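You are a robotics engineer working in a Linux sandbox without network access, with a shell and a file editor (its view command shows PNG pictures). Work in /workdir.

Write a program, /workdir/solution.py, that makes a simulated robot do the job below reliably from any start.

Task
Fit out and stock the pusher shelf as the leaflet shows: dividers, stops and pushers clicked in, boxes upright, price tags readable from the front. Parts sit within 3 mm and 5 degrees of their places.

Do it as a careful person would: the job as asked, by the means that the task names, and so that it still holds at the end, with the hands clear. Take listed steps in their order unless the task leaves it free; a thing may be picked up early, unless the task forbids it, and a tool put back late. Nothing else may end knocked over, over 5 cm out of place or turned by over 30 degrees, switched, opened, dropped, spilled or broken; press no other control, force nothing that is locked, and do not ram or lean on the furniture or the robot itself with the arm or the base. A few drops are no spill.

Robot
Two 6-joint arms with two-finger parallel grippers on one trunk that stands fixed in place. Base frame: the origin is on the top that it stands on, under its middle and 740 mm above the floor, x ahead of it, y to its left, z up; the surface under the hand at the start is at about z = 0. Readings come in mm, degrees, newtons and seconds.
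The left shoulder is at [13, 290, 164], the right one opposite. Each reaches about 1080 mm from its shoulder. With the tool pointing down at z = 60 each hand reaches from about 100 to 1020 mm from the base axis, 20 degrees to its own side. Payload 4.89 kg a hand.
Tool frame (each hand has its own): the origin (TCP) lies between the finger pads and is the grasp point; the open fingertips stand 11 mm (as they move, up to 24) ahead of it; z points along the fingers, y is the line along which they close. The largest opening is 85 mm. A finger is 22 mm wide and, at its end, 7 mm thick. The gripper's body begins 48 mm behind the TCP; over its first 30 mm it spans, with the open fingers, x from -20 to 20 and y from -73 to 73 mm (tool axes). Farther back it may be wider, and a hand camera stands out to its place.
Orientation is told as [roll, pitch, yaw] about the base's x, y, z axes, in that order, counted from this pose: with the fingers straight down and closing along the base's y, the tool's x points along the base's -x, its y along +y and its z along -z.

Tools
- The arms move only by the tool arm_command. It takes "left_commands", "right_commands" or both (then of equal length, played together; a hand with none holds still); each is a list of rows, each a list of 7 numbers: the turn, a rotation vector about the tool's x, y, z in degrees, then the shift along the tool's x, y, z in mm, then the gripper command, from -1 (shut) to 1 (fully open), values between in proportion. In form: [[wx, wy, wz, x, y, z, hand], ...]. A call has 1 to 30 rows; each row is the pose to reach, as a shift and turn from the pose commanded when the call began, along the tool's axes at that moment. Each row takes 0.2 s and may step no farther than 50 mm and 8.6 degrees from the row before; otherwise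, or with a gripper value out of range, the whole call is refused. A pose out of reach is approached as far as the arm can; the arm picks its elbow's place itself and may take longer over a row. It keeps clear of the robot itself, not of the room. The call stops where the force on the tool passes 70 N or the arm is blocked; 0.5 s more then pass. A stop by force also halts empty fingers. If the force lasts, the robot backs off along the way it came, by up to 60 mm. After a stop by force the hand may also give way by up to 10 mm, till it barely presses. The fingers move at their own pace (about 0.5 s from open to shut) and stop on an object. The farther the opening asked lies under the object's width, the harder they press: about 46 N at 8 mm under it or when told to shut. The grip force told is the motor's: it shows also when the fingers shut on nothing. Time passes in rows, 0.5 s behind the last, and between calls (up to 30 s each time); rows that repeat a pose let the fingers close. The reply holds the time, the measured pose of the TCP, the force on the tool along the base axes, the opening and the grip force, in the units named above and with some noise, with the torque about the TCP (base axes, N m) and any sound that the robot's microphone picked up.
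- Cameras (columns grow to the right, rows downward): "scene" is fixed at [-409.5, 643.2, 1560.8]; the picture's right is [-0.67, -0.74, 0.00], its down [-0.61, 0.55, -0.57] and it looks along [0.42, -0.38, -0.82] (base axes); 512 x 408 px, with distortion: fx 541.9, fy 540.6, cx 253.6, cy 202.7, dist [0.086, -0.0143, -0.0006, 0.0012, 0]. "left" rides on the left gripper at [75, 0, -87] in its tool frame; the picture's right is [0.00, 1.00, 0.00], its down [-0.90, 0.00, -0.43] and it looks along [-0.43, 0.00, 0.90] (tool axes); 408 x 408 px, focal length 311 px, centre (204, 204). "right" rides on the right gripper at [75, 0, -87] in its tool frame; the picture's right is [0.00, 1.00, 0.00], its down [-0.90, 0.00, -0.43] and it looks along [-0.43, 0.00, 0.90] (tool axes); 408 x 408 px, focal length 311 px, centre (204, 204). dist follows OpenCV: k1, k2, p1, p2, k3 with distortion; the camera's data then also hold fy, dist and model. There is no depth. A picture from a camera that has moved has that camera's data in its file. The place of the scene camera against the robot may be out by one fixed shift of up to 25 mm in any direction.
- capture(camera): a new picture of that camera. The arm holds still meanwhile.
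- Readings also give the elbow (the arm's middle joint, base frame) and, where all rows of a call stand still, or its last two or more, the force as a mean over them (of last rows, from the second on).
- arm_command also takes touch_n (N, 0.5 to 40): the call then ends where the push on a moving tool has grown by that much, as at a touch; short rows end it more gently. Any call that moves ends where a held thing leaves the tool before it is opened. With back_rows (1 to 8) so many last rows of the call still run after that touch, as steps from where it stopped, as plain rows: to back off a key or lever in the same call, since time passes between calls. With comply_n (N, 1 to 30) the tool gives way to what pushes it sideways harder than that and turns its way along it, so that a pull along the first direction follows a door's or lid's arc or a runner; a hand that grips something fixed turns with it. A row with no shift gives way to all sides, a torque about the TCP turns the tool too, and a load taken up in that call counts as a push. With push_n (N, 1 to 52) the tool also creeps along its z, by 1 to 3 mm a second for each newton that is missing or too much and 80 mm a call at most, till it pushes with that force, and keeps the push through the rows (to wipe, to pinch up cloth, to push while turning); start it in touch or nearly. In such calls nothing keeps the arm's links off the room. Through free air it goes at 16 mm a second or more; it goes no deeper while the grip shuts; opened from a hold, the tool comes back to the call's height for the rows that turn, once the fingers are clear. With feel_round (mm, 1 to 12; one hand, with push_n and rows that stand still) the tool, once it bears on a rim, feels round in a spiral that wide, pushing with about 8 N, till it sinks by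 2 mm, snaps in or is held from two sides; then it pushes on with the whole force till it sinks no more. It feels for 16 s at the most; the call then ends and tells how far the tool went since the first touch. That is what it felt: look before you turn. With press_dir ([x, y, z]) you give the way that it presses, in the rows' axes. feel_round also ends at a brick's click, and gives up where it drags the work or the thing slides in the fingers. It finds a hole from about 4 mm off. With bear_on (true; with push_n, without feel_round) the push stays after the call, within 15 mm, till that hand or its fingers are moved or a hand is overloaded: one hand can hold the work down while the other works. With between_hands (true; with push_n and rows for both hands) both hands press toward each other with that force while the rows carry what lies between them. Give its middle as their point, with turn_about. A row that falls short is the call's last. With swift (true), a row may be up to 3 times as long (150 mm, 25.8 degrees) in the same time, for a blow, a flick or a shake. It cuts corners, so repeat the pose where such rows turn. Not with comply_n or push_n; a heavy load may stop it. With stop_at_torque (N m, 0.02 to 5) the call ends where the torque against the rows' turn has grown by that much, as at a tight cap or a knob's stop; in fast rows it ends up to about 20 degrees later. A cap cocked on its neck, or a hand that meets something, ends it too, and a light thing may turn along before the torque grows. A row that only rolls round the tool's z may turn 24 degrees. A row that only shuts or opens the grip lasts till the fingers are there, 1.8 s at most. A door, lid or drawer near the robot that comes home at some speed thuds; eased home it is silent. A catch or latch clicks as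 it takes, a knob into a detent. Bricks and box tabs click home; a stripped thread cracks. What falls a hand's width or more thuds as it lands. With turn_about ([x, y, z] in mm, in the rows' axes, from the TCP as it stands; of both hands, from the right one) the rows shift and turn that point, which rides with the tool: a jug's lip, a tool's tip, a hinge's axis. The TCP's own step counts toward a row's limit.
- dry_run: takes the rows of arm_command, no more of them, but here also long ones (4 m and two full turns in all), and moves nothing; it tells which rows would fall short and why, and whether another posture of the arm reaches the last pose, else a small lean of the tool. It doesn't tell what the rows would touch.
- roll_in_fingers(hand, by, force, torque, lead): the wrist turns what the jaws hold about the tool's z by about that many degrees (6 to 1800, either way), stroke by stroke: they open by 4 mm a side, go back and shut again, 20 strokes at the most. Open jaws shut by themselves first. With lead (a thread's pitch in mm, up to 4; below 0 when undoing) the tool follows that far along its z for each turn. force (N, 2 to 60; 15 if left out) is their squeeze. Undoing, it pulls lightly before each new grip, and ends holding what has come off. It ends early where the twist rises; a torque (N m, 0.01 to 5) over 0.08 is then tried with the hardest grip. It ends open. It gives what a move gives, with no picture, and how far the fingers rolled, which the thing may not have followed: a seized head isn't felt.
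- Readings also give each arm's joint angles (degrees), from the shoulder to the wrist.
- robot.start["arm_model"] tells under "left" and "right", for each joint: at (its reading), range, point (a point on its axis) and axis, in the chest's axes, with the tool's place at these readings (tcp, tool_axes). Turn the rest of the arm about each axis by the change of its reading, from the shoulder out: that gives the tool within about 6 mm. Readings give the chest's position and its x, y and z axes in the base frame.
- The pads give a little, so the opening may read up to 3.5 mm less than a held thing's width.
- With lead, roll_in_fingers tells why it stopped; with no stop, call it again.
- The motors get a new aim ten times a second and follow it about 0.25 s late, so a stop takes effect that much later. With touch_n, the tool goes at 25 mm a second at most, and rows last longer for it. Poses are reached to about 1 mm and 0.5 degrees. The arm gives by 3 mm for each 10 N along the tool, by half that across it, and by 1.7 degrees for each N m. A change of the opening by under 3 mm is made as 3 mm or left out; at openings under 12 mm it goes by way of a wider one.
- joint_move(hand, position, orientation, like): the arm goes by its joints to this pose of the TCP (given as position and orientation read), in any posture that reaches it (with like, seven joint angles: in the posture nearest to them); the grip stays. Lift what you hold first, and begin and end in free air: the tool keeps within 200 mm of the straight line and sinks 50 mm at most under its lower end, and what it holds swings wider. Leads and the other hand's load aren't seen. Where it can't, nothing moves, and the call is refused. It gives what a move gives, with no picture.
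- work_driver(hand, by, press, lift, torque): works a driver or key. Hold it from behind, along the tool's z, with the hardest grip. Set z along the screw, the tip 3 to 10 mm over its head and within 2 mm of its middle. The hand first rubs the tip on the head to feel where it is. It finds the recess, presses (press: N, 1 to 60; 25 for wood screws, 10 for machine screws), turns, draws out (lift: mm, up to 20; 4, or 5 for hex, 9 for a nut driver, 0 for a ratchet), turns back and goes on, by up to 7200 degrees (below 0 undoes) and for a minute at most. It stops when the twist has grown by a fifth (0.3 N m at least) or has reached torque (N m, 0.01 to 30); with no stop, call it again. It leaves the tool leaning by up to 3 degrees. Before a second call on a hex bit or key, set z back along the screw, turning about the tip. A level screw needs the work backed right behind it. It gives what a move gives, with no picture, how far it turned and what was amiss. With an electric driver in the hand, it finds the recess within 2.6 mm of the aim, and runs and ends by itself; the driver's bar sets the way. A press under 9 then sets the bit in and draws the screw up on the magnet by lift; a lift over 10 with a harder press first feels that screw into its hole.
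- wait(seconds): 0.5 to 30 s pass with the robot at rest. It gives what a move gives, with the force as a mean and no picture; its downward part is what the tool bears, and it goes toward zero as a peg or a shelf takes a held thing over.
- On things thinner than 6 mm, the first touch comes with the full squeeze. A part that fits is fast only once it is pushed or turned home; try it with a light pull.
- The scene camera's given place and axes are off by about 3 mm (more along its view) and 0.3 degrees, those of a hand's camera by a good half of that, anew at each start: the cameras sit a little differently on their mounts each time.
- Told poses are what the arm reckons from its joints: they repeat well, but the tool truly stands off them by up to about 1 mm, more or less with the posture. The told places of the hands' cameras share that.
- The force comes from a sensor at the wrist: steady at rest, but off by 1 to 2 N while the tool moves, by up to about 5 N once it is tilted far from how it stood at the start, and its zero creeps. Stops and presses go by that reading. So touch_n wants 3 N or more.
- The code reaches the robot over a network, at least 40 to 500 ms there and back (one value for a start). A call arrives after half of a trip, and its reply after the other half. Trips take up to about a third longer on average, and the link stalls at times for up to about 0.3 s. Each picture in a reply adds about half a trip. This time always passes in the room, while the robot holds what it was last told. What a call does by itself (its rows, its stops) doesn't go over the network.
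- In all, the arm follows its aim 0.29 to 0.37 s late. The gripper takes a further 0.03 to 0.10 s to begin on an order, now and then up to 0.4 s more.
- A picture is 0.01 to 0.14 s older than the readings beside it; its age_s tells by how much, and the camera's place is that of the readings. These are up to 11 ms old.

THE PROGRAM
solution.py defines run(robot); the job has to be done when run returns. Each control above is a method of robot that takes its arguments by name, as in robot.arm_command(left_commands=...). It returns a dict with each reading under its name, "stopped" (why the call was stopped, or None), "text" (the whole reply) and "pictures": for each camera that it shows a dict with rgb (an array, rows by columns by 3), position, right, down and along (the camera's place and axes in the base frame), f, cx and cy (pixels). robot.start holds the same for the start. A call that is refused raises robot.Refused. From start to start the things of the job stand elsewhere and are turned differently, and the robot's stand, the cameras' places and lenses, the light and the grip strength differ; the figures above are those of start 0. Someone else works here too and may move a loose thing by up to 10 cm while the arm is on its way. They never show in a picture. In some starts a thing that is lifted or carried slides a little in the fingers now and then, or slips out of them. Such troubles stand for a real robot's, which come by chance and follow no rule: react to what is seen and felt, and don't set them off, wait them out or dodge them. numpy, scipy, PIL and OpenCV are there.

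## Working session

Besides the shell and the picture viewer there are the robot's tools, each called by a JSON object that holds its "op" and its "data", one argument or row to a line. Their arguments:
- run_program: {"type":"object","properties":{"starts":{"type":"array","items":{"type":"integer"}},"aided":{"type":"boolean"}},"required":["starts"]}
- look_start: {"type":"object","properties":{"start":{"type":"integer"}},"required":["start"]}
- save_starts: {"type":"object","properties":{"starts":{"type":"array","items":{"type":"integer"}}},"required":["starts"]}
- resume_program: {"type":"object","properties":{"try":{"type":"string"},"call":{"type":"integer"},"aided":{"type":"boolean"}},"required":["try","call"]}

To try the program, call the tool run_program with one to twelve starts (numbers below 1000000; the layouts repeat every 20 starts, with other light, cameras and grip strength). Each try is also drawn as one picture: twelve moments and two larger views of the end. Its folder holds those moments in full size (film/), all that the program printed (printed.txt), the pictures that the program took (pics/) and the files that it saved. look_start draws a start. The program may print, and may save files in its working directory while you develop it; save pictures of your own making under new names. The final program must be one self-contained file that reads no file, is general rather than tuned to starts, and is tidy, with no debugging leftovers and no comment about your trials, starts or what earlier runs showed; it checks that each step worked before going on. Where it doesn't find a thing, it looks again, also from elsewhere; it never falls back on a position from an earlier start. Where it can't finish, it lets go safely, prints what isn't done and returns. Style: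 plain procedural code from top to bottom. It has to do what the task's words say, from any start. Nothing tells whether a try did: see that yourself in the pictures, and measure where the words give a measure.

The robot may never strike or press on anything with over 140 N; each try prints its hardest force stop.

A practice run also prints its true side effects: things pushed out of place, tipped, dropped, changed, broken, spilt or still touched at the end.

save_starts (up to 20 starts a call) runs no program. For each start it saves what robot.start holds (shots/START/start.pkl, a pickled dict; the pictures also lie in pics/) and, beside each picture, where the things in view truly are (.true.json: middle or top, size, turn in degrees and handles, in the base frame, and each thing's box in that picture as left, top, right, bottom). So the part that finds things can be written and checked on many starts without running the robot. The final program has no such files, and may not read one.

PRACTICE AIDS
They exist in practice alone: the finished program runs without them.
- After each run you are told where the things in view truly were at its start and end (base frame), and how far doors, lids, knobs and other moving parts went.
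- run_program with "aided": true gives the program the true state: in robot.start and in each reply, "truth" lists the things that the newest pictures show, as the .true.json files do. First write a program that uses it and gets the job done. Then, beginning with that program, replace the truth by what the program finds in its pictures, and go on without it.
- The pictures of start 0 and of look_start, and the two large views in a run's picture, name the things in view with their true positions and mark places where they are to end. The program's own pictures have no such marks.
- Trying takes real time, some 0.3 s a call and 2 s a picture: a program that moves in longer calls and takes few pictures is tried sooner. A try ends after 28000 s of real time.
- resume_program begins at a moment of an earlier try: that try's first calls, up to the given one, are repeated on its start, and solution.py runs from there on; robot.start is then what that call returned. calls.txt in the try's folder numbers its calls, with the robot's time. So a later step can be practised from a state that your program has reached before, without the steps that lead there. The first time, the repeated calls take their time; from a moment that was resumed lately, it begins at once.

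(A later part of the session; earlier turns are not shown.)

```bash
cd /workdir && sed -n 1,520p solution.py
```

```text
import contextlib
import functools
import heapq
import itertools

import cv2
import numpy as np
from scipy.ndimage import map_coordinates
from scipy.optimize import least_squares
from scipy.spatial import ConvexHull, cKDTree
from scipy.spatial.transform import Rotation

HANDS = ("left", "right")
SIDE = {"left": 1.0, "right": -1.0}
OPEN = 85
UP = np.array([0.0, 0.0, 1.0])
inv = np.linalg.inv
norm = np.linalg.norm


def frame(position=(0, 0, 0), turn=(0, 0, 0)):
    """A pose from a position and a rotation vector."""
    pose = np.eye(4)
    pose[:3, :3] = Rotation.from_rotvec(np.array(turn, float), degrees=True).as_matrix()
    pose[:3, 3] = position
    return pose


def turn_of(pose):
    return Rotation.from_matrix(pose[:3, :3]).as_rotvec(degrees=True)


def apply(pose, points):
    return np.asarray(points, float) @ pose[:3, :3].T + pose[:3, 3]


def unit(vector):
    return vector / np.maximum(norm(vector, axis=-1, keepdims=True), 1e-9)


def between(a, b, share):
    pose = a @ frame(turn=share * turn_of(inv(a) @ b))
    pose[:3, 3] = a[:3, 3] + share * (b[:3, 3] - a[:3, 3])
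    return pose


def gap(a, b):
    return norm(a[:3, 3] - b[:3, 3]), norm(turn_of(inv(a) @ b))


TOOL_DOWN = frame(turn=(0, 180, 0))
CAMERA_MOUNT = frame((75, 0, -87), (0, -25.5, 0)) @ frame(turn=(0, 0, 90))
ARM_BASE = np.array([60.0, 420.0, 164.0])
UPPER_ARM, FOREARM, WRIST_ASIDE, WRIST_LINK, WRIST_TO_TCP = 425.0, 392.0, 134.0, 100.0, 242.0
JOINT_RANGE = np.array([[-165, 165], [-90, 107], [12, 161], [-60, 268], [15, 165], [-171, 171]])


def mirror(hand):
    return np.diag([1.0, -SIDE[hand], 1.0, 1.0])


def arm_chain(hand, joints):
    """The tool's pose and the arm's corner points for six joint angles."""
    pan, lift, elbow, pitch, swing, roll = joints
    base = frame(ARM_BASE * (1, -1, 1), (0, 0, pan))
    upper = base @ frame(turn=(0, lift, 0))
    fore = upper @ frame((0, 0, UPPER_ARM), (0, elbow, 0))
    wrist = fore @ frame((0, WRIST_ASIDE, FOREARM), (0, -pitch, 0))
    head = wrist @ frame((WRIST_LINK, 0, 0), (90 - swing, 0, 0))
    tool = head @ frame((0, 0, -WRIST_TO_TCP), (0, 0, -roll)) @ TOOL_DOWN
    flip = mirror(hand)
    return [flip @ link @ flip for link in (base, upper, fore, wrist, head, tool)]


def arm_joints(hand, tool):
    """The joint angles that give this tool pose with the elbow up, or None."""
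    tool = mirror(hand) @ tool @ mirror(hand)
    head = tool[:3, 3] - WRIST_TO_TCP * tool[:3, 2] - ARM_BASE * (1, -1, 1)
    if np.hypot(*head[:2]) < WRIST_ASIDE + 15:
        return None
    pan = np.arctan2(head[1], head[0]) - np.arcsin(WRIST_ASIDE / np.hypot(*head[:2]))
    out, aside = np.array([np.cos(pan), np.sin(pan), 0]), np.array([-np.sin(pan), np.cos(pan), 0])
    link = unit(np.cross(tool[:3, 2], aside))
    wrist = head - WRIST_LINK * link
    reach = np.hypot(wrist @ out, wrist[2])
    bend = (reach ** 2 - UPPER_ARM ** 2 - FOREARM ** 2) / (2 * UPPER_ARM * FOREARM)
    if abs(bend) > 1:
        return None
    elbow = np.arccos(bend)
    lift = np.arctan2(wrist @ out, wrist[2]) - np.arctan2(FOREARM * np.sin(elbow), UPPER_ARM + FOREARM * bend)
    pitch = lift + elbow + np.arctan2(link[2], link @ out)
    swing = np.arccos(tool[:3, 2] @ aside)
    roll = np.arctan2(link @ tool[:3, 1], -link @ tool[:3, 0])
    joints = np.degrees([pan, lift, elbow, pitch, swing, roll])
    joints[3] = (joints[3] + 76) % 360 - 76
    inside = (joints > JOINT_RANGE[:, 0]) & (joints < JOINT_RANGE[:, 1])
    return joints if inside.all() else None


def tool_pose(reply, hand):
    pose = frame(reply[hand + "_position"])
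    pose[:3, :3] = Rotation.from_euler("xyz", reply[hand + "_orientation"], degrees=True).as_matrix()
    return pose @ TOOL_DOWN


def camera_over(position, target, heading):
    """The tool pose that puts the hand camera at position, aimed at target, the fingers toward heading."""
    along = unit(np.subtract(target, position).astype(float))
    right = unit(np.cross(frame(turn=(0, 0, heading))[:3, 0], along))
    camera = frame(position)
    camera[:3, :3] = np.column_stack([right, np.cross(along, right), along])
    return camera @ inv(CAMERA_MOUNT)


# ---------------------------------------------------------------- shapes

def solid(corners):
    """A convex body: its corners, its face planes and its sharp edges."""
    corners = np.array(corners, float)
    hull = ConvexHull(corners)
    edges = []
    for face, others in enumerate(hull.neighbors):
        for other in others[others > face]:
            if hull.equations[face, :3] @ hull.equations[other, :3] < 0.999:
                ends = corners[np.intersect1d(hull.simplices[face], hull.simplices[other])]
                edges.append([*ends, hull.equations[face, :3], hull.equations[other, :3]])
    return {"corners": corners, "planes": np.unique(hull.equations.round(4) + 0.0, axis=0), "edges": np.array(edges),
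            "faces": corners[hull.simplices]}


def block(xs, ys, zs):
    return solid(list(itertools.product(xs, ys, zs)))


def prism(outline, axis, ends):
    return solid([np.insert(np.array(point, float), axis, end) for point in outline for end in ends])


def ring(centre, radius, count=12):
    angles = np.arange(count) * 2 * np.pi / count
    return np.column_stack([np.cos(angles), np.sin(angles)]) * radius + centre


def blade(half, low, high, radius):
    """The outline of a plate whose upper corners are rounded."""
    arc = ring((half - radius, high - radius), radius, 16)[:5]
    return [(side * x, z) for x, z in [(half, low), *arc] for side in (-1, 1)]


def skin(solids, step):
    """Points that cover the surfaces of these bodies, about one step apart."""
    points = []
    for a, b, c in np.concatenate([body["faces"] for body in solids]):
        count = int(max(norm(b - a), norm(c - a), norm(c - b)) / step * 1.5) + 1
        i, j = np.triu_indices(count + 1)
        points.append(a + np.outer(i / count, b - a) + np.outer(1 - j / count, c - a))
    points = np.concatenate(points)
    return points[np.unique(np.round(points / step), axis=0, return_index=True)[1]]


def depth_in(solids, points):
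    """How deep each point lies in the bodies; outside, about minus its distance."""
    return -np.min([(points @ body["planes"][:, :3].T + body["planes"][:, 3]).max(-1) for body in solids], axis=0)


def outline_marks(solids, step):
    """Points along the sharp edges, each with the edge's direction and the normals of its two faces."""
    marks = []
    for start, end, first, second in np.concatenate([body["edges"] for body in solids]):
        count = max(1, round(norm(end - start) / step))
        marks += [[start + (end - start) * (k + 0.5) / count, unit(end - start), first, second] for k in range(count)]
    return np.array(marks)


def fingertip(opening):
    """The finger's knuckle (y, z) and the z of its tip in the tool frame."""
    y = opening / 2 + 7.5
    z = np.sqrt(57.5 ** 2 - (y - 13.2) ** 2) - 77.5
    return np.array([y, z]), z + 44.5


@functools.cache
def hand_shape(opening):
    """The bodies of a hand in its tool frame, and points on them."""
    knuckle, tip = fingertip(opening)
    swing = 0.695 - np.arcsin((knuckle[0] - 13.2) / 57.5)
    heel, crank = knuckle + (18, -6.5), np.array([30.6 + 32 * np.cos(swing), 32 * np.sin(swing) - 84])
    pad = opening / 2
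    back = [(pad + 7, tip - 2.5), (pad + 10.2, tip - 6), (pad + 12, tip - 10), (pad + 14.2, tip - 20),
            (pad + 14.2, knuckle[1]), (pad + 7, knuckle[1])]
    fingers, links = [], []
    for side in ((1, 1), (-1, 1)):
        fingers += [block((-11, 11), (side[0] * pad, side[0] * (pad + 7.5)), (tip - 38, tip)), prism(np.multiply(back, side), 0, (-8.5, 8.5))]
        for a, b, half in ((knuckle, heel, 14), (knuckle, (13.2, -77.5), 19.5), (heel, crank, 14), (crank, (30.6, -84), 6)):
            links.append(prism(np.vstack([ring(a, 6.8, 8), ring(b, 6.8, 8)]) * side, 0, (-half, half)))
    body = [prism([(-16, -48), (16, -48), (-43, -80), (43, -80), (-36, -102), (36, -102)], 0, (-16, 16)),
            prism(ring((0, 0), 39), 2, (-100, -200)), block((-56, -30), (-17, 17), (-123, -82)),
            prism([(36, -126), (36, -114), (64, -93), (89, -82), (99, -107)], 1, (-16, 16))]
    return {"seen": fingers + links + body[:1], "solids": fingers + links + body,
            "points": np.vstack([skin(fingers, 2.5), skin(links, 5), skin(body, 7)])}


def hand_points(tool, opening):
    return apply(tool, hand_shape(min(round(opening), OPEN))["points"])


def arm_capsules(hand, joints):
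    """An arm as capsules (start, end, radius), from its base to the gripper's body."""
    base, upper, fore, wrist, head, tool = arm_chain(hand, joints)
    inward = -SIDE[hand] * base[:3, 1]
    shoulder, elbow = base[:3, 3], fore[:3, 3]
    return [(shoulder * (1, 1, 0), shoulder - 104 * UP, 72), (shoulder, shoulder + 138 * inward, 52),
            (shoulder + 138 * inward, elbow + 138 * inward, 60), (elbow + 138 * inward, elbow, 60),
            (elbow, wrist[:3, 3] - WRIST_ASIDE * inward, 42), (wrist[:3, 3] - (WRIST_ASIDE + 15) * inward, wrist[:3, 3], 42),
            (apply(wrist, (-20, 0, 0)), head[:3, 3], 42), (apply(tool, (0, 0, -265)), apply(tool, (0, 0, -100)), 42)]


TRUNK = [(np.zeros(3), 150 * UP, 50), (np.array([-100.0, 0, 0]), np.array([-100.0, 0, 900]), 25)]


def room_to(capsules, points):
    """The smallest distance from the points to the capsules."""
    room = np.inf
    for start, end, radius in capsules:
        share = np.clip((points - start) @ (end - start) / ((end - start) @ (end - start)), 0, 1)
        room = min(room, norm(points - start - np.outer(share, end - start), axis=1).min() - radius)
    return room


# ---------------------------------------------------------------- the job's things
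# A part's frame lies in the middle of its underside, with x toward the back of the shelf once it is in place.

UNKNOWN, TABLE, WHITE, BLACK, RED, ORANGE, GREEN, BLUE, MIXED = range(9)
COLOUR_NAMES = {WHITE: "white", BLACK: "black", RED: "red", ORANGE: "orange", GREEN: "green", BLUE: "blue"}


def resting(solids, down):
    """The pose in which a part rests on z = 0 with about this side down."""
    planes = ConvexHull(np.vstack([body["corners"] for body in solids])).equations
    plane = planes[np.argmax(planes[:, :3] @ down)]
    return frame((0, 0, -plane[3]), Rotation.align_vectors([-UP], [plane[:3]])[0].as_rotvec(degrees=True))


def part(solids, downs, alike, twins, grips):
    """downs: the sides it can rest on. alike: half turns that keep its shape. twins: those that change nothing at all."""
    points = skin(solids, 1.5)
    probes, apart = [], np.full(len(points), np.inf)
    while len(probes) < 50:
        probes.append(points[apart.argmax()])
        apart = np.minimum(apart, norm(points - probes[-1], axis=1))
    middle = (points.min(0) + points.max(0)) / 2
    turns = {name: frame(middle) @ frame(turn=180 * axis) @ frame(-middle) for name, axis in zip("xyz", np.eye(3))}
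    return {"solids": solids, "points": points, "probes": np.array(probes), "marks": outline_marks(solids, 3),
            "middle": middle, "rests": [resting(solids, down) for down in downs], "grips": grips,
            "alike": [np.eye(4)] + [turns[name] for name in alike], "twins": [np.eye(4)] + [turns[name] for name in twins]}


# A grip is the axis along which the fingers close, the width there, and the points that may lie on the pads' middle line.
PARTS = {
    "divider": part([block((-80, 80), (-8, 8), (0, 7)), prism(blade(79.5, 7, 54, 13.5), 1, (-1.5, 1.5))],
                    [(0, 0, -1), (0, 1, 0.14)], "z", "z",
                    [(1, 3, [(x, 0, 44) for x in (0, -25, 25)]),
                     (2, 7, [(x, y, 3.5) for x in (-55, 55) for y in (-4.5, 4.5)])]),
    "stop": part([block((-8, 8), (-23, 23), (0, 7)), prism(blade(23, 7, 36, 6), 0, (-2.1, 2.1))],
                 [(0, 0, -1), (1, 0, 0.2), (0, 1, 0)], "z", "z",
                 [(0, 4.2, [(0, 0, 25)]), (1, 46, [(0, 0, 10), (0, 0, 15)])]),
    "pusher": part([block((-18, -14.5), (-21.7, 21.7), (6, 66)), block((-14.5, 18), (-19, 19), (6, 10)),
                    block((-18, 18), (11.7, 16.5), (0, 6)), block((-18, 18), (-16.5, -11.7), (0, 6)),
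                    prism(ring((-2, 21.7), 12), 1, (-9, 9))],
                   [(0, 0, -1), (-1, 0, 0), (0.12, 1, 0), (0.12, -1, 0), (0.87, 0, 0.5)], "", "",
                   [(1, 18, [(-2, 0, 22), (2, 0, 22), (0, 0, 27)]), (0, 3.5, [(-16.25, 0, 55)]),
                    (1, 43.4, [(-16, 0, 50), (-16, 0, 25)]), (1, 38, [(6, 0, 8)])]),
    "tag": part([block((-15, 15), (-26, 26), (0, 16))], [(0, 0, -1), (1, 0, 0), (0, 1, 0)], "xyz", "",
                [(0, 30, [(0, 0, 11)]), (1, 52, [(0, 0, 11)])]),
    "box": part([block((-15, 15), (-28, 28), (0, 90))], [(0, 0, -1), (1, 0, 0), (0, 1, 0)], "xyz", "z",
                [(1, 56, [(0, 0, 84), (0, 0, 80), (0, 0, 60)]), (0, 30, [(0, 0, 80), (0, 0, 60)])]),
}
PRINT_SIZE = {"tag": (22.5, 44.5), "box": (5.2, 50.2)}
STOCK = ([("box", colour, 2) for colour in (RED, BLUE, GREEN)] + [("tag", colour, 1) for colour in (RED, BLUE, GREEN)]
         + [("stop", ORANGE, 3), ("pusher", BLACK, 3), ("divider", WHITE, 4)])

# The shelf's frame lies in the middle of its top, with x toward its back.
SHELF_TOP, POCKET_DEPTH, LANES, LANE_WALLS = 28.0, 6.0, (72.0, 0.0, -72.0), (108.0, 36.0, -36.0, -108.0)
SHELF = [block((-114, 114), (-126, 126), (-SHELF_TOP, 0)), block((12, 35), (-148, 148), (-SHELF_TOP, -19))]
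POCKETS = ([(26, wall, 80.4, 8.4) for wall in LANE_WALLS] + [(-46, lane, 8.4, 23.4) for lane in LANES]
           + [(-91, lane, 15.4, 26.4) for lane in LANES] + [(47, lane + side, 18.4, 2.9) for lane in LANES for side in (-14, 14)])
LEAFLET = [prism([(-97, 0), (97, 0), (38, 265)], 1, (-210, 210))]

# All that the program knows while it runs. What it hasn't found yet stands nowhere.
NOWHERE = frame((5000, 0, 0))
world = {}


# ---------------------------------------------------------------- pictures

GRID_CORNER, GRID_STEP, GRID_SIZE, LEVELS = np.array([-40.0, -760.0]), 4.0, (205, 380), np.arange(0.0, 127.0, 6.0)


def camera_of(view):
    return world["offset"][view["hand"]] @ view["told"] @ world["mount"][view["hand"]]


def tool_in(view):
    return world["offset"][view["hand"]] @ view["told"] @ inv(CAMERA_MOUNT)


def project(view, points, camera=None):
    local = apply(inv(camera_of(view) if camera is None else camera), points)
    return local[..., :2] / np.maximum(local[..., 2:], 5) * view["focal"] + view["centre"]


def sample(image, pixels, smooth=False):
    pixels = np.asarray(pixels, np.float32)
    rows = pixels.reshape(len(pixels), -1, 2)
    values = cv2.remap(image, rows, None, cv2.INTER_CUBIC if smooth else cv2.INTER_NEAREST)
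    return values.reshape(pixels.shape[:-1] + image.shape[2:])


def cover(view, pose, solids, grow=0):
    """The pixels that these bodies cover, as a mask."""
    mask = np.zeros(view["rgb"].shape[:2], np.uint8)
    camera = camera_of(view)
    for body in solids:
        pixels = np.clip(project(view, apply(pose, body["corners"]), camera), -4000, 4000)
        cv2.fillConvexPoly(mask, cv2.convexHull(np.round(pixels * 8).astype(np.int32)), 1, shift=3)
    kernel = np.ones((2 * abs(grow) + 1,) * 2, np.uint8)
    return (cv2.dilate(mask, kernel) if grow >= 0 else cv2.erode(mask, kernel)) > 0


def cover_of(view, thing, grow=0):
    return cover(view, thing["pose"], PARTS[thing["kind"]]["solids"], grow)


def robot_cover(view, reply):
    """The pixels in which the robot itself may show."""
    height, width = view["rgb"].shape[:2]
    pixels = np.dstack(np.meshgrid(np.arange(1.5, width, 4), np.arange(1.5, height, 4)))
    rays = unit(np.dstack([(pixels - view["centre"]) / view["focal"], np.ones(pixels.shape[:2])]))
    capsules = TRUNK[:1]
    for hand in HANDS:
        arm = arm_capsules(hand, np.delete(reply[hand + "_joint angles"], 2))
        capsules += arm[:5] if hand == view["hand"] else arm
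    hidden = np.zeros(rays.shape[:2], bool)
    for start, end, radius in capsules if view["hand"] not in world["held"] else ():
        centres = apply(inv(view["told"]), np.linspace(start, end, int(norm(end - start) / 25) + 2))
        along = rays @ centres.T
        hidden |= ((along > 0) & ((centres ** 2).sum(1) - along ** 2 < (radius + 12) ** 2)).any(-1)
    hidden = cv2.resize(hidden.astype(np.uint8), (width, height), interpolation=cv2.INTER_NEAREST) > 0
    for hand in HANDS:
        tool, shape = world["offset"][hand] @ tool_pose(reply, hand), hand_shape(round(reply[hand + "_opening"]))
        if hand == view["hand"]:
            hidden |= cover(view, tool, shape["seen"], 5)
        elif apply(inv(camera_of(view)), hand_points(tool, OPEN))[:, 2].min() > 20:
            hidden |= cover(view, tool, shape["solids"], 4)
    return hidden


def view_from(hand, picture, reply):
    told = frame(picture["position"])
    told[:3, :3] = Rotation.from_matrix(np.column_stack([picture["right"], picture["down"], picture["along"]])).as_matrix()
    view = {"hand": hand, "told": told, "focal": picture["f"], "centre": np.array([picture["cx"], picture["cy"]]) - 0.5,
            "rgb": np.asarray(picture["rgb"])}
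    view["robot"] = robot_cover(view, reply)
    return view


def flatten(view, image, z):
    """The image laid on the table's grid, as if all that it shows lay at height z."""
    to_camera = inv(camera_of(view))[:3] @ np.array(
        [[0, GRID_STEP, GRID_CORNER[0]], [GRID_STEP, 0, GRID_CORNER[1]], [0, 0, z], [0, 0, 1]])
    lens = np.array([[view["focal"], 0, view["centre"][0]], [0, view["focal"], view["centre"][1]], [0, 0, 1]])
    flat = cv2.warpPerspective(image.astype(np.float32), lens @ to_camera, GRID_SIZE[::-1], flags=cv2.WARP_INVERSE_MAP | 1)
    return flat * (to_camera[2, 0] * np.arange(GRID_SIZE[1]) + to_camera[2, 1] * np.arange(GRID_SIZE[0])[:, None] > -to_camera[2, 2])


def table_spots(view):
    """Where each pixel's ray meets z = 0."""
    height, width = view["rgb"].shape[:2]
    camera = camera_of(view)
    pixels = np.dstack(np.meshgrid(np.arange(width), np.arange(height)))
    rays = np.dstack([(pixels - view["centre"]) / view["focal"], np.ones((height, width))]) @ camera[:3, :3].T
    return camera[:2, 3] - rays[..., :2] * camera[2, 3] / np.minimum(rays[..., 2:], -0.01)


def learn_table_colour(hand, views):
    """Colours are judged against the table, which is what most of these pictures show."""
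    pixels = []
    for view in views:
        x, y = table_spots(view).transpose(2, 0, 1)
        pixels.append(view["rgb"][~view["robot"] & (x > 0) & (x < 500) & (abs(y) < 540)])
    logs = np.log(np.vstack(pixels)[::7] + 8.0)
    tint = logs[:, [0, 2]] - logs[:, 1:2]
    centre = np.median(tint, axis=0)
    for width in (0.12, 0.08, 0.06, 0.06):
        near = norm(tint - centre, axis=1) < width
        centre = tint[near].mean(0)
    world["table colour"][hand] = np.median(logs[near], axis=0)


def read_colours(view):
    """Name each pixel's colour, and keep an image in which edges of hue and of brightness count alike.

    The shelf's own grey counts neither as white nor as black.
    """
    table = world["table colour"][view["hand"]]
    rgb = cv2.GaussianBlur(view["rgb"].astype(np.float32), (0, 0), 0.7) + 8
    red, green, blue = (np.log(rgb) - table).transpose(2, 0, 1)
    warm, cold = red - green - 0.11, blue - green - 0.12
    hue, strength = np.degrees(np.arctan2(cold, warm)), np.hypot(warm, cold)
    grey = 1 + (0.11 * warm + 0.12 * cold) / 0.0265
    label = np.where(grey > 0.42 + 0.4 * np.clip(green, -0.3, 0.3), WHITE, TABLE).astype(np.uint8)
    label[green < 0.37 * np.clip(grey, -1, 0.9) - 0.65] = BLACK
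    label[(strength > 0.26) & (hue > -45) & (hue < 30)] = RED
    label[(strength > 0.3) & (hue > -93) & (hue <= -45)] = ORANGE
    label[(strength > 0.45) & (hue > -150) & (hue <= -93)] = GREEN
    label[(strength > 0.2) & ((hue > 100) | (hue < -170))] = BLUE
    bare = cv2.morphologyEx(np.uint8((label == TABLE) & (strength < 0.33)), cv2.MORPH_OPEN, np.ones((5, 5), np.uint8))
    label[(label == TABLE) & (bare == 0)] = MIXED
    label[view["robot"]] = UNKNOWN
    if "table" in world:
        on_table = sample(world["table"], ((table_spots(view) - GRID_CORNER) / GRID_STEP)[..., ::-1]) > 0
        label[~on_table & np.isin(label, (TABLE, WHITE, BLACK, MIXED))] = UNKNOWN
    level = (rgb / np.exp(table)).astype(np.float32)
    view["label"], view["shades"] = label, level @ np.float32([[0.3, 1.5, 0], [0.5, -1.5, -1.5], [0.2, 0, 1.5]])
    shelf, light = cover(view, world["shelf"], SHELF), view["shades"][..., 0]
    if np.sum(shelf & (label == WHITE)) > 500:
        tone = np.percentile(light[shelf & (label == WHITE)], 40)
        label[shelf & np.isin(label, (WHITE, BLACK)) & (light > 0.45 * tone) & (light < 1.2 * tone)] = MIXED


def seen_as_table(views, z):
    return np.max([flatten(view, cv2.erode(np.uint8(view["label"] == TABLE), None), z) for view in views], axis=0)


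def learn_table_outline(views):
    bare = cv2.morphologyEx(np.uint8(seen_as_table(views, 0) > 0.5), cv2.MORPH_OPEN, np.ones((5, 5), np.uint8))
    _, regions, stats, _ = cv2.connectedComponentsWithStats(bare)
    wide = np.flatnonzero(stats[1:, cv2.CC_STAT_AREA] > 0.1 * stats[1:, cv2.CC_STAT_AREA].max()) + 1
    world["table"] = cv2.fillConvexPoly(np.zeros_like(bare), cv2.convexHull(cv2.findNonZero(np.uint8(np.isin(regions, wide)))), 1)
    world["far edge"] = GRID_CORNER[0] + GRID_STEP * np.flatnonzero(world["table"].any(1))[-1]
    for view in views:
        read_colours(view)


def sweep(volume, cells, points):
    """The mean of a volume over the points, for each of the cells taken as their origin."""
    steps = np.round(points / (GRID_STEP, GRID_STEP, LEVELS[1])).astype(int)
    rows = np.clip(cells[:, :1] + steps[:, 0], 0, GRID_SIZE[0] - 1)
    columns = np.clip(cells[:, 1:] + steps[:, 1], 0, GRID_SIZE[1] - 1)
    return volume[np.clip(steps[:, 2], 0, len(volume) - 1), rows, columns].mean(1)


def cells_within(low, high):
    low, high = ((np.array(corner) - GRID_CORNER) // GRID_STEP for corner in (low, high))
    return np.array(list(itertools.product(range(int(low[0]), int(high[0])), range(int(low[1]), int(high[1])))))


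# ---------------------------------------------------------------- shelf and leaflet

def rectangle_rim(x, y, half_x, half_y, step):
    """Points round a level rectangle, and the inward direction at each."""
    points, inward = [], []
    for axis, half, length in ((0, half_x, half_y), (1, half_y, half_x)):
        along = np.linspace(-length, length, int(2 * length / step) + 3)[1:-1]
        for side in (-1, 1):
            points += [np.insert([t, 0], axis, side * half) + (x, y, 0) for t in along]
            inward += [-side * np.eye(3)[axis]] * len(along)
    return np.array(points), np.array(inward)


def find_footprint(views, half, z, low, high):
    """The pose of the rectangle of this size that has bare table round it and none in it."""
    bare = seen_as_table(views, z)[None]
    rim, inward = rectangle_rim(0, 0, *half, 14)
    outer = np.vstack([rim - 5 * inward, rim - 10 * inward])
    inner = np.vstack([rim + 2 * inward, rim + 8 * inward, rim / 2])
    cells, best = cells_within(low, high), (-np.inf,)
    for yaw in np.arange(-30, 30.1, 1.5):
        turn = frame(turn=(0, 0, yaw))
        scores = sweep(bare, cells, apply(turn, outer)) - 3 * sweep(bare, cells, apply(turn, inner))
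        best = max(best, (scores.max(), yaw, *(cells[scores.argmax()] * GRID_STEP + GRID_CORNER)))
    return frame((*best[2:], z), (0, 0, best[1])) if best[0] > 0.15 else None


def peak(values, offsets, weights):
    """For each row, the offset of its best local top, to a fraction of a step, and that top's height."""
    before, here, after = values[:, :-2], values[:, 1:-1], values[:, 2:]
    ranks = np.where((here >= before) & (here > after), here * weights[..., 1:-1], 0)
    rows, top = np.arange(len(values)), ranks.argmax(1)
    a, b, c = before[rows, top], here[rows, top], after[rows, top]
    fraction = np.clip(0.5 * (a - c) / np.minimum(a - 2 * b + c, -1e-6), -1, 1)
    return offsets[top + 1] + fraction * (offsets[1] - offsets[0]), ranks[rows, top]


def across(view, points, tangents, outward):
    """The pixels of edge points and the unit vectors that cross the edge there toward outward."""
    pixels = project(view, points)
    normals = unit((project(view, points + 0.1 * tangents) - pixels)[:, ::-1] * (1, -1))
    return pixels, normals * np.sign(((project(view, points + 0.1 * outward) - pixels) * normals).sum(1))[:, None]


def fit_shelf(hand, views, shelf):
    """Fit the shelf's pose and the camera's seat on the hand to the pockets' rims. Tells the share that matched."""
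    rims = [rectangle_rim(*pocket, 5) for pocket in POCKETS]
    points, inward = (np.vstack(column) for column in zip(*rims))
    narrow = np.concatenate([[pocket[3] < 5] * len(rim[0]) for pocket, rim in zip(POCKETS, rims)])

    def misses(change):
        pose, mount = shelf @ frame(change[:3], (0, 0, change[3])), frame(change[4:7], change[7:])
        return np.concatenate([((project(view, apply(pose, spots), view["told"] @ mount) - pixels) * normals).sum(1)
                               for view, spots, pixels, normals in matches] + [change[2:3] * 6, change[4:7] * (0.5, 0.5, 0.1), change[7:] * 5])

    change = np.zeros(10)
    for reach in (7, 5, 4, 3, 2, 2, 1.5):
        pose, world["mount"][hand] = shelf @ frame(change[:3], (0, 0, change[3])), frame(change[4:7], change[7:])
        matches, expected = [], 1
        for view in views:
            rim, into = apply(pose, points), inward @ pose[:3, :3].T
            pixels, normals = across(view, rim, np.cross(into, UP), into)
            wall = ((project(view, rim - 5 * UP) - pixels) * normals).sum(1)
```

```bash
cd /workdir && sed -n 520,930p solution.py
```

```text
            wall = ((project(view, rim - 5 * UP) - pixels) * normals).sum(1)
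            offsets = np.arange(-reach - 0.75, reach + 0.8, 0.25)
            light = sample(view["shades"][..., 0], pixels[:, None] + normals[:, None] * offsets[:, None], True)
            rise = (light[:, 4:] - light[:, :-4]) * np.where((wall > 0) | narrow, -1, 1)[:, None]
            shift, height = peak(rise, offsets[2:-2], np.ones(len(offsets) - 4))
            usable = ((wall > 3) | (wall < -1)) & (sample(view["label"], pixels[:, None] + [(-7, -7), (7, 7)]) != UNKNOWN).all(1)
            good = usable & (height > 0.03)
            matches.append((view, points[good], (pixels + normals * shift[:, None])[good], normals[good]))
            expected += usable.sum()
        result = least_squares(misses, change, loss="soft_l1", f_scale=0.3)
        change = result.x
    world["mount"][hand] = frame(change[4:7], change[7:])
    return shelf @ frame(change[:3], (0, 0, change[3])), np.sum(abs(result.fun[:-7]) < 0.6) / expected


def read_lane_colours(view):
    """The goods' colours from left to right in the leaflet's view from above, or None."""
    across_face, up_face = np.meshgrid(np.arange(-75.0, -205.0, -1), np.arange(10.0, 95.0))
    face = np.dstack([-97 + up_face * 0.454, across_face, up_face * 0.891])
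    label = sample(view["label"], project(view, apply(world["leaflet"], face)))
    places = {colour: np.nonzero(label == colour)[1] for colour in (RED, BLUE, GREEN)}
    if min(len(found) for found in places.values()) < 40:
        return None
    order = sorted(places, key=lambda colour: np.median(places[colour]))
    steps = np.diff([np.median(places[colour]) for colour in order])
    return order if 0.6 < steps[0] / max(steps[1], 1) < 1.6 else None


# ---------------------------------------------------------------- parts

def loose_things():
    return [thing for thing in world["things"] if not thing["place"]]


def middle_of(thing):
    return apply(thing["pose"], PARTS[thing["kind"]]["middle"])


def points_of(thing):
    return apply(thing["pose"], PARTS[thing["kind"]]["points"])


def overlap(first, second):
    """Whether two things can't both be where they are thought to be."""
    return any(depth_in(PARTS[a["kind"]]["solids"], apply(inv(a["pose"]), points_of(b)[::5])).max() > 4
               for a, b in ((first, second), (second, first)))


def shows(view, thing):
    """Whether a fair part of the thing lies in the picture and isn't behind the robot."""
    probes = apply(thing["pose"], PARTS[thing["kind"]]["probes"])
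    return np.mean(sample(view["label"], project(view, probes)) != UNKNOWN) > 0.3


def outline_matches(view, thing, reach, beside):
    """Match the thing's outline to edges at which its colour ends, but not in the mask of like things beside it.

    Gives the matched points of the part, their pixels and edge normals, and how many could have matched.
    """
    marks, pose, colour = PARTS[thing["kind"]]["marks"], thing["pose"], thing["colour"]
    facing = np.einsum("nkd,nd->nk", marks[:, 2:], apply(inv(pose), camera_of(view)[:3, 3]) - marks[:, 0]) > 0
    marks = marks[facing[:, 0] != facing[:, 1]]
    turned = marks @ pose[:3, :3].T
    pixels, normals = across(view, turned[:, 0] + pose[:3, 3], turned[:, 1], turned[:, 2] + turned[:, 3])
    offsets = np.arange(-reach - 2.5, reach + 2.6, 0.5)
    lines = pixels[:, None] + normals[:, None] * offsets[:, None]
    labels = sample(view["label"], lines)
    outer = sample(np.uint8(cover_of(view, thing) | beside), pixels + 1.8 * normals) == 0
    usable = outer & (labels != UNKNOWN).all(1)
    shades = sample(view["shades"], lines, True)
    slope = norm(shades[:, 5:-3] - shades[:, 3:-5], axis=2)
    own, table = np.float32(labels == colour), np.float32(labels == TABLE)
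    ending = np.clip(own[:, :-8] + own[:, 1:-7] - own[:, 8:] - own[:, 7:-1], 0, 1)
    ending = np.maximum(ending, table[:, 8:] * (0.8 - 0.5 * table[:, :-8]))
    shift, height = peak(np.sqrt(np.maximum(slope - 0.02, 0)), offsets[4:-4], ending / (1 + (offsets[4:-4] / reach) ** 2))
    good = usable & (height > 0.04)
    clear = usable & (good | np.isin(labels[:, len(offsets) // 2 + 5], (TABLE, colour)))
    return marks[good, 0], (pixels + normals * shift[:, None])[good], normals[good], clear.sum()


def fit(thing, views, free=(0, 1, 5), reaches=(8, 6, 4, 3, 2), axes=None):
    """A copy of the thing, moved along the free axes (x, y, z, then the turns) till its outline matches the views."""
    like = [other for other in world["things"] if other["place"] and other["colour"] == thing["colour"] and other is not thing]
    thing, free = dict(thing), list(free)
    views = [(view, explained(view, like)) for view in views if shows(view, thing)]
    thing["matched"], thing["support"] = 0, 0.0
    for reach in reaches if views else ():
        matches = [(view, *outline_matches(view, thing, reach, beside)) for view, beside in views]
        anchor = frame(middle_of(thing))
        anchor[:3, :3] = np.eye(3) if axes is None else axes[:3, :3]

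        def moved(change):
            full = np.zeros(6)
            full[free] = change
            return anchor @ frame(full[:3], full[3:]) @ inv(anchor) @ thing["pose"]

        def misses(change):
            pose = moved(change)
            return np.concatenate([((project(view, apply(pose, points)) - pixels) * normals).sum(1)
                                   for view, points, pixels, normals, _ in matches])

        start = misses(np.zeros(len(free)))
        slopes = np.column_stack([misses(step * 0.1) - start for step in np.eye(len(free))]) / 0.1
        change = np.zeros(len(free))
        for scale in (reach, reach / 2, reach / 4, reach / 4):
            weighted = slopes.T / (1 + ((start + slopes @ change) / scale) ** 2)
            change = -np.linalg.solve(weighted @ slopes + 0.05 * np.eye(len(free)), weighted @ start)
        thing["pose"] = moved(change)
        thing["matched"] = int(np.sum(abs(start + slopes @ change) < 1.2))
        thing["support"] = thing["matched"] / max(sum(match[-1] for match in matches), 12)
    return thing


def refit(thing, views):
    """The thing fitted anew. A flat part that lies is tried end for end as well, since its outline is much the same either way."""
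    flat, middle = thing["kind"] in ("stop", "divider") and thing["pose"][2, 2] < 0.5, frame(middle_of(thing))
    poses = [middle @ frame(turn=(0, 0, yaw)) @ inv(middle) @ thing["pose"] for yaw in (0, 180)[:1 + flat]]
    return max((fit({**thing, "pose": pose}, views, reaches=(8, 5, 3, 2)) for pose in poses), key=lambda fitted: fitted["matched"])


def explained(view, things):
    mask = np.zeros(view["label"].shape, bool)
    for thing in things:
        mask |= cover_of(view, thing, 2)
    return mask


def evidence(view, colour):
    """Per pixel: for a new thing of this colour (1), against it (-2) or neither, and whether the pixel counts."""
    label, things = view["label"], world["things"]
    own = (label == colour) & ~explained(view, [thing for thing in things if thing["colour"] == colour or not thing["place"]])
    if colour in (WHITE, BLACK):
        bare = [block((x - a, x + a), (y - b, y + b), (-POCKET_DEPTH, 0)) for x, y, a, b in POCKETS] + SHELF[1:] * (colour == WHITE)
        own &= ~cover(view, world["shelf"], bare, 1)
    counts = (own | (label != UNKNOWN) & ~explained(view, things)) & ~cover(view, world["leaflet"], LEAFLET, 6)
    return counts * (own - 2.0 * (label == TABLE)), counts


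def worth(thing, views, clues):
    """The area of its colour that the thing would explain, less the table it would hide, summed over the views."""
    total = 0.0
    for view, (clue, _) in zip(views, clues):
        scale = norm(middle_of(thing) - view["told"][:3, 3]) / view["focal"]
        total += clue[cover_of(view, thing)].sum() * scale ** 2
    return total


def agreement(thing, views):
    """The shares of the thing's picture that have its colour and that show the table."""
    shiny = PARTS["pusher"]["solids"][-1:] if thing["kind"] == "pusher" else []
    labels = np.concatenate([view["label"][cover_of(view, thing, -1) & ~cover(view, thing["pose"], shiny)] for view in views])
    labels = labels[labels != UNKNOWN]
    return (np.mean(labels == thing["colour"]), np.mean(labels == TABLE)) if len(labels) > 60 else (0.0, 0.0)


def convincing(thing, views):
    """Whether the fit holds. Glare can look like the table, so more of that passes where the whole outline matches."""
    own, table = agreement(thing, views)
    sharp = thing["matched"] >= 40 and thing["support"] > 0.85 and own > 0.3
    return thing["matched"] >= 15 and thing["support"] > 0.6 and own > 0.15 and table < (0.45 if sharp else 0.15)


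def colour_volume(views, clues):
    """For each level over the table's grid, how much the views agree that the colour may be there."""
    volume = np.array([sum(flatten(view, clue, z) for view, (clue, _) in zip(views, clues))
                       / (0.5 + sum(flatten(view, counts, z) for view, (_, counts) in zip(views, clues))) for z in LEVELS])
    return np.array([(cv2.dilate(level, None) * 2 + level) / 3 for level in volume], np.float32)


def resting_poses(kind, volume):
    """The resting poses in which such a part best fills the volume, the best first."""
    likely = cv2.dilate(np.uint8(volume[1:7].max(0) > 0.3), np.ones((5, 5), np.uint8)) & world.get("table", 1)
    cells = np.argwhere(likely)
    spots = cells * GRID_STEP + GRID_CORNER
    on_shelf = (abs(apply(inv(world["shelf"]), np.pad(spots, ((0, 0), (0, 1))))[:, :2]) < (114, 126)).all(1)
    shape, found = PARTS[kind], []
    for rest, (base, chosen) in itertools.product(shape["rests"], ((0, ~on_shelf), (SHELF_TOP, on_shelf))):
        if not chosen.any():
            continue
        rest = frame((0, 0, base) - apply(rest, shape["middle"]) * (1, 1, 0)) @ rest
        turns = [frame(turn=(0, 0, yaw)) @ rest for yaw in range(0, 360, 4 if kind == "divider" else 10)]
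        scores = np.array([sweep(volume, cells[chosen], apply(turn, shape["probes"])) for turn in turns])
        for _ in range(12):
            turn, cell = np.unravel_index(scores.argmax(), scores.shape)
            if scores[turn, cell] < 0.12:
                break
            found.append((scores[turn, cell], frame((*spots[chosen][cell], 0)) @ turns[turn]))
            apart = np.abs((np.arange(len(turns)) - turn) * 360 / len(turns))
            alike = np.minimum(apart, 360 - apart) < 35 if kind == "pusher" else np.minimum(apart % 180, -apart % 180) < 35
            if kind in ("divider", "stop") and rest[2, 2] < 0.9:
                alike = np.minimum(apart, 360 - apart) < 35
            scores[np.ix_(alike, norm(spots[chosen] - spots[chosen][cell], axis=1) < (30 if kind == "divider" else 18))] = -1
    return [pose for _, pose in sorted(found, key=lambda entry: -entry[0])]


def leaning_poses(kind, volume):
    """Poses of any attitude in which such a part best fills the volume, by climbing from random ones."""
    shape, random = PARTS[kind], np.random.default_rng(0)
    probes, corner, step = shape["probes"] - shape["middle"], (*GRID_CORNER, 0), (GRID_STEP, GRID_STEP, LEVELS[1])
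    volume = volume.transpose(1, 2, 0)
    cells = np.argwhere((volume > max(0.25, 0.6 * volume.max())) & (world["table"][..., None] > 0))
    if not len(cells):
        return []

    def scores(middles, turns):
        points = middles[:, None] + probes @ turns.as_matrix().transpose(0, 2, 1)
        return map_coordinates(volume, ((points - corner) / step).T, order=1, cval=-0.3).mean(0)

    middles, turns = random.choice(cells, 30000) * step + corner, Rotation.random(30000, random_state=0)
    found = []
    for seed in np.argsort(-scores(middles, turns))[:60]:
        middle, turn = middles[seed], turns[int(seed)]
        for spread in (6, 5, 4, 3, 2, 2, 1):
            steps = np.vstack([np.zeros(6), random.normal(0, spread, (80, 6))])
            near = middle + steps[:, :3], Rotation.from_rotvec(steps[:, 3:] / 25) * turn
            values = scores(*near)
            middle, turn = near[0][values.argmax()], near[1][int(values.argmax())]
        found.append((values.max(), frame(middle, turn.as_rotvec(degrees=True))))
    poses = []
    for _, pose in sorted(found, key=lambda entry: -entry[0]):
        if all(max(np.divide(gap(pose, other), (10, 15))) > 1 for other in poses):
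            poses.append(pose)
    flips = [pose @ frame(turn=180 * axis) for pose in poses[:3] for axis in np.eye(3) if len(shape["alike"]) < 4]
    return [pose @ frame(-shape["middle"]) for pose in poses[:14] + flips]


def missing(kind, colour):
    count = next(count for *sort, count in STOCK if sort == [kind, colour])
    return count - sum((thing["kind"], thing["colour"]) == (kind, colour) for thing in world["things"] + list(world["held"].values()))


def candidates(kind, colour, views, clues, any_pose):
    """The convincing fits of such a part to the views: resting ones, and with any_pose also leaning ones."""
    volume = colour_volume(views, clues)
    new = {"kind": kind, "colour": colour, "place": None}
    fitted = [fit({**new, "pose": pose}, views) for pose in resting_poses(kind, volume)[:10 + 8 * missing(kind, colour)]]
    if any_pose:
        poses = [thing["pose"] for thing in sorted(fitted, key=lambda thing: -thing["matched"])[:4]] + leaning_poses(kind, volume)
        leaning = [fit({**new, "pose": pose, "leaning": True}, views, range(6), (10, 8, 6, 5, 4, 3, 2)) for pose in poses]
        fitted += [thing for thing in leaning if points_of(thing)[:, 2].min() > -3]
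    clicked = [thing for thing in world["things"] if thing["place"] and thing["kind"] not in PRINT_SIZE]
    return [thing for thing in fitted if convincing(thing, views) and not any(overlap(thing, other) for other in clicked)]


def search(views, stock=STOCK, any_pose=False):
    """Add to the known things those missing ones that the views show."""
    for kind, colour, _ in stock:
        wanted = None
        while 0 < missing(kind, colour) != wanted:
            wanted = missing(kind, colour)
            clues = [evidence(view, colour) for view in views]
            fitted = [(thing, worth(thing, views, clues)) for thing in candidates(kind, colour, views, clues, any_pose)]
            fitted.sort(key=lambda entry: -entry[1] * entry[0]["support"] ** 2 * (0.85 if entry[0].get("leaning") else 1))
            for thing, value in fitted:
                if missing(kind, colour) and worth(thing, views, clues) > max(0.6 * value, 100):
                    world["things"].append({**thing, "glimpsed": sum(shows(view, thing) for view in views) < 2})
                    clues = [evidence(view, colour) for view in views]


def face_points(thing, xs, ys, z):
    return apply(thing["pose"], np.dstack([*np.meshgrid(xs, ys, indexing="ij"), np.full((len(xs), len(ys)), z)]))


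def in_plain_view(view, thing, points):
    """Whether these points of the thing lie in the picture, behind neither the robot nor another thing."""
    camera, points = camera_of(view)[:3, 3], points[::4, ::4].reshape(-1, 3)
    rays = points[:, None] + unit(camera - points)[:, None] * np.arange(4, 160, 2.5)[:, None]
    near = [other for other in world["things"] if other is not thing and norm(middle_of(other) - middle_of(thing)) < 180]
    return ((sample(view["label"], project(view, points)) != UNKNOWN).all()
            and all(depth_in(PARTS[other["kind"]]["solids"], apply(inv(other["pose"]), rays)).max() < 0 for other in near))


def face_reading(thing, turn, view):
    """How much a view speaks for a tag's label or a box's stripe lying as it would after this turn."""
    tag, turned = thing["kind"] == "tag", {**thing, "pose": thing["pose"] @ turn}
    xs, ys = np.arange(-9.5, 9.6, 0.5) * (1 if tag else 0.15), np.arange(-20.0, 20.1, 0.5)
    score = 0.0
    for z, sign in ((2 * PARTS[thing["kind"]]["middle"][2], 1), (0, -1)):
        points = face_points(turned, xs, ys, z)
        sight = camera_of(view)[:3, 3] - points.mean((0, 1))
        facing = sign * unit(sight) @ turned["pose"][:3, 2]
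        if facing < 0.2 or not in_plain_view(view, thing, points):
            continue
        weight, pixels = facing * (200 / norm(sight)) ** 2, project(view, points)
        pale = np.mean(sample(view["label"], pixels) != thing["colour"])
        score += weight * sign * (2 * pale - 1)
        if tag and sign > 0 and pale > 0.6:
            light = sample(view["shades"][..., 0], pixels, True)
            ink = np.clip(1 - light / np.percentile(light, 90), 0, 1) ** 2 + 1e-6
            name_line, price = (np.average(xs, weights=ink[:, columns].sum(1)) for columns in (abs(ys) > 13, abs(ys) < 11))
            score += weight * np.clip((name_line - price) / 6, -1, 1)
    return score


def orient(thing, views):
    """Of the poses in which a tag or a box has the same outline, choose the one that its print shows."""
    shape = PARTS[thing["kind"]]
    if len(shape["alike"]) > len(shape["twins"]):
        scores = [sum(face_reading(thing, turn, view) for view in views) + 0.05 * (k == 0) for k, turn in enumerate(shape["alike"])]
        thing["pose"] = thing["pose"] @ shape["alike"][np.argmax(scores)]


def print_offset(thing, view):
    """By how much (x, y, turn) the stripe on a box or the label on a tag lies off the thing's pose; None if it isn't there."""
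    xs, ys = np.arange(-22, 22.1, 0.25), np.arange(-36, 36.1, 0.25)
    pixels = project(view, face_points(thing, xs, ys, 2 * PARTS[thing["kind"]]["middle"][2]))
    pale = sample(np.float32(view["label"] != thing["colour"]), pixels, True) > 0.5
    if thing["kind"] == "box":
        white = sample(np.float32(view["rgb"].min(2)), pixels, True)
        beside = np.maximum(np.roll(white, 22, 0), np.roll(white, -22, 0))
        pale = white - beside > 4 + 0.35 * np.maximum(np.percentile(white[:, 100:-100], 93) - beside, 0)
    count, patches, stats, _ = cv2.connectedComponentsWithStats(np.uint8(pale), connectivity=4)
    for patch in range(1, count):
        rows, columns = np.nonzero(patches == patch)
        points = np.column_stack([xs[rows], ys[columns]])
        if len(points) > 1000 and (abs(points).max(0) < (xs[-1], ys[-1])).all():
            spreads, axes = np.linalg.eigh(np.cov(points.T))
            if (abs(np.sqrt(12 * spreads) - PRINT_SIZE[thing["kind"]]) < 4.5).all() and abs(points[:, 0].mean()) < 12:
                return *points.mean(0), np.degrees(np.arctan(-axes[0, 1] / axes[1, 1]))
    return None


def seen_by_print(thing, views):
    """A copy of an upright tag or box, moved to where the print on its top shows; None if most views that face it show none."""
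    top = face_points(thing, np.linspace(-11, 11, 9), np.linspace(-25, 25, 21), 2 * PARTS[thing["kind"]]["middle"][2])
    offsets = [print_offset(thing, view) for view in views
               if unit(camera_of(view)[:3, 3] - top[4, 10])[2] > 0.7 and in_plain_view(view, thing, top)]
    read = [offset for offset in offsets if offset is not None]
    if 2 * len(read) < len(offsets):
        return None
    x, y, turn = np.mean(read or [(0, 0, 0)], axis=0)
    seen = {**thing, "pose": thing["pose"] @ frame((x, y, 0), (0, 0, turn))}
    orient(seen, views)
    return seen


# ---------------------------------------------------------------- room to move

MARGINS, RELIEF_CORNER, RELIEF_SIZE = (1, 2, 4, 8, 14), np.array([-100, -800]), (920, 1600)
CARRY_HEIGHT, SLIDE, STANDOFF, LEAST_ROOM = 140.0, 24.0, 100.0, 12.0


def heights(points):
    top = np.zeros(RELIEF_SIZE, np.float32)
    cells = np.clip(np.round(points[:, :2] - RELIEF_CORNER).astype(int), 0, np.subtract(RELIEF_SIZE, 1))
    np.maximum.at(top, tuple(cells.T), points[:, 2])
    return top


def widened(top, radius):
    return cv2.dilate(top, cv2.getStructuringElement(cv2.MORPH_ELLIPSE, (2 * radius + 1,) * 2))


def relief(without=None):
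    """For each of the margins, the height that a hand has to keep over each spot of the table."""
    if world["leaflet"] is NOWHERE:
        return [np.full(RELIEF_SIZE, CARRY_HEIGHT - 15, np.float32)] * len(MARGINS)
    if "fixtures" not in world:
        world["fixtures"] = (widened(heights(apply(world["shelf"], skin(SHELF, 2))), 2),
                             widened(heights(apply(world["leaflet"], skin(LEAFLET, 5))), 10))
    floor, top = world["fixtures"]
    others = [points_of(thing) for thing in world["things"] if thing is not without]
    top, maps = np.maximum(top, heights(np.vstack(others + [np.zeros((1, 3))]))), []
    for before, margin in zip((0, *MARGINS), MARGINS):
        top, floor = widened(top, margin - before), widened(floor, margin - before)
        maps.append(np.maximum(top + (top > 0) * np.float32(margin / 2 + 1), floor + 1.5))
    return maps


def margin_of(points, maps):
    """The widest of the margins that the points keep, or 0."""
    cells = tuple(np.clip(np.round(points[:, :2] - RELIEF_CORNER).astype(int), 0, np.subtract(RELIEF_SIZE, 1)).T)
    kept = 0
    for margin, top in zip(MARGINS, maps):
        if (points[:, 2] < top[cells]).any():
            break
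        kept = margin
    return kept


def load_points(hand, tool):
    held = world["held"].get(hand)
    return apply(tool @ inv(held["grip"]), PARTS[held["kind"]]["points"][::3]) if held else np.zeros((0, 3))


def other_of(hand):
    return HANDS[hand == "left"]


def under_shoulder(hand, pans):
    """The things that the shoulder's low housing would meet at these angles of the arm's first joint."""
    angles = np.radians(pans)
    ways = np.column_stack([-np.sin(angles), -SIDE[hand] * np.cos(angles)])
    housing = ARM_BASE[:2] * (1, SIDE[hand]) + np.vstack([ways * 110, ways * 160])
    tall = [thing for thing in world["things"] if thing["kind"] == "box" and thing["pose"][2, 2] ** 2 > 0.5]
    return [thing for thing in tall if norm(housing - middle_of(thing)[:2], axis=1).min() < 60]


@functools.cache
def park_pose(hand):
    """An idle arm stands up high over its base, with its shoulder turned away from the table."""
    return arm_chain(hand, (45, -25, 55, 30, 90, 0))[-1]


def idle_arm(hand, tool=None):
    """The capsules of the robot's trunk and of this arm, parked or with its tool at this pose."""
    joints = arm_joints(hand, park_pose(hand) if tool is None else tool)
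    return TRUNK + (arm_capsules(hand, joints) if joints is not None else [])


def body_room(hand, tool, maps, rest):
```

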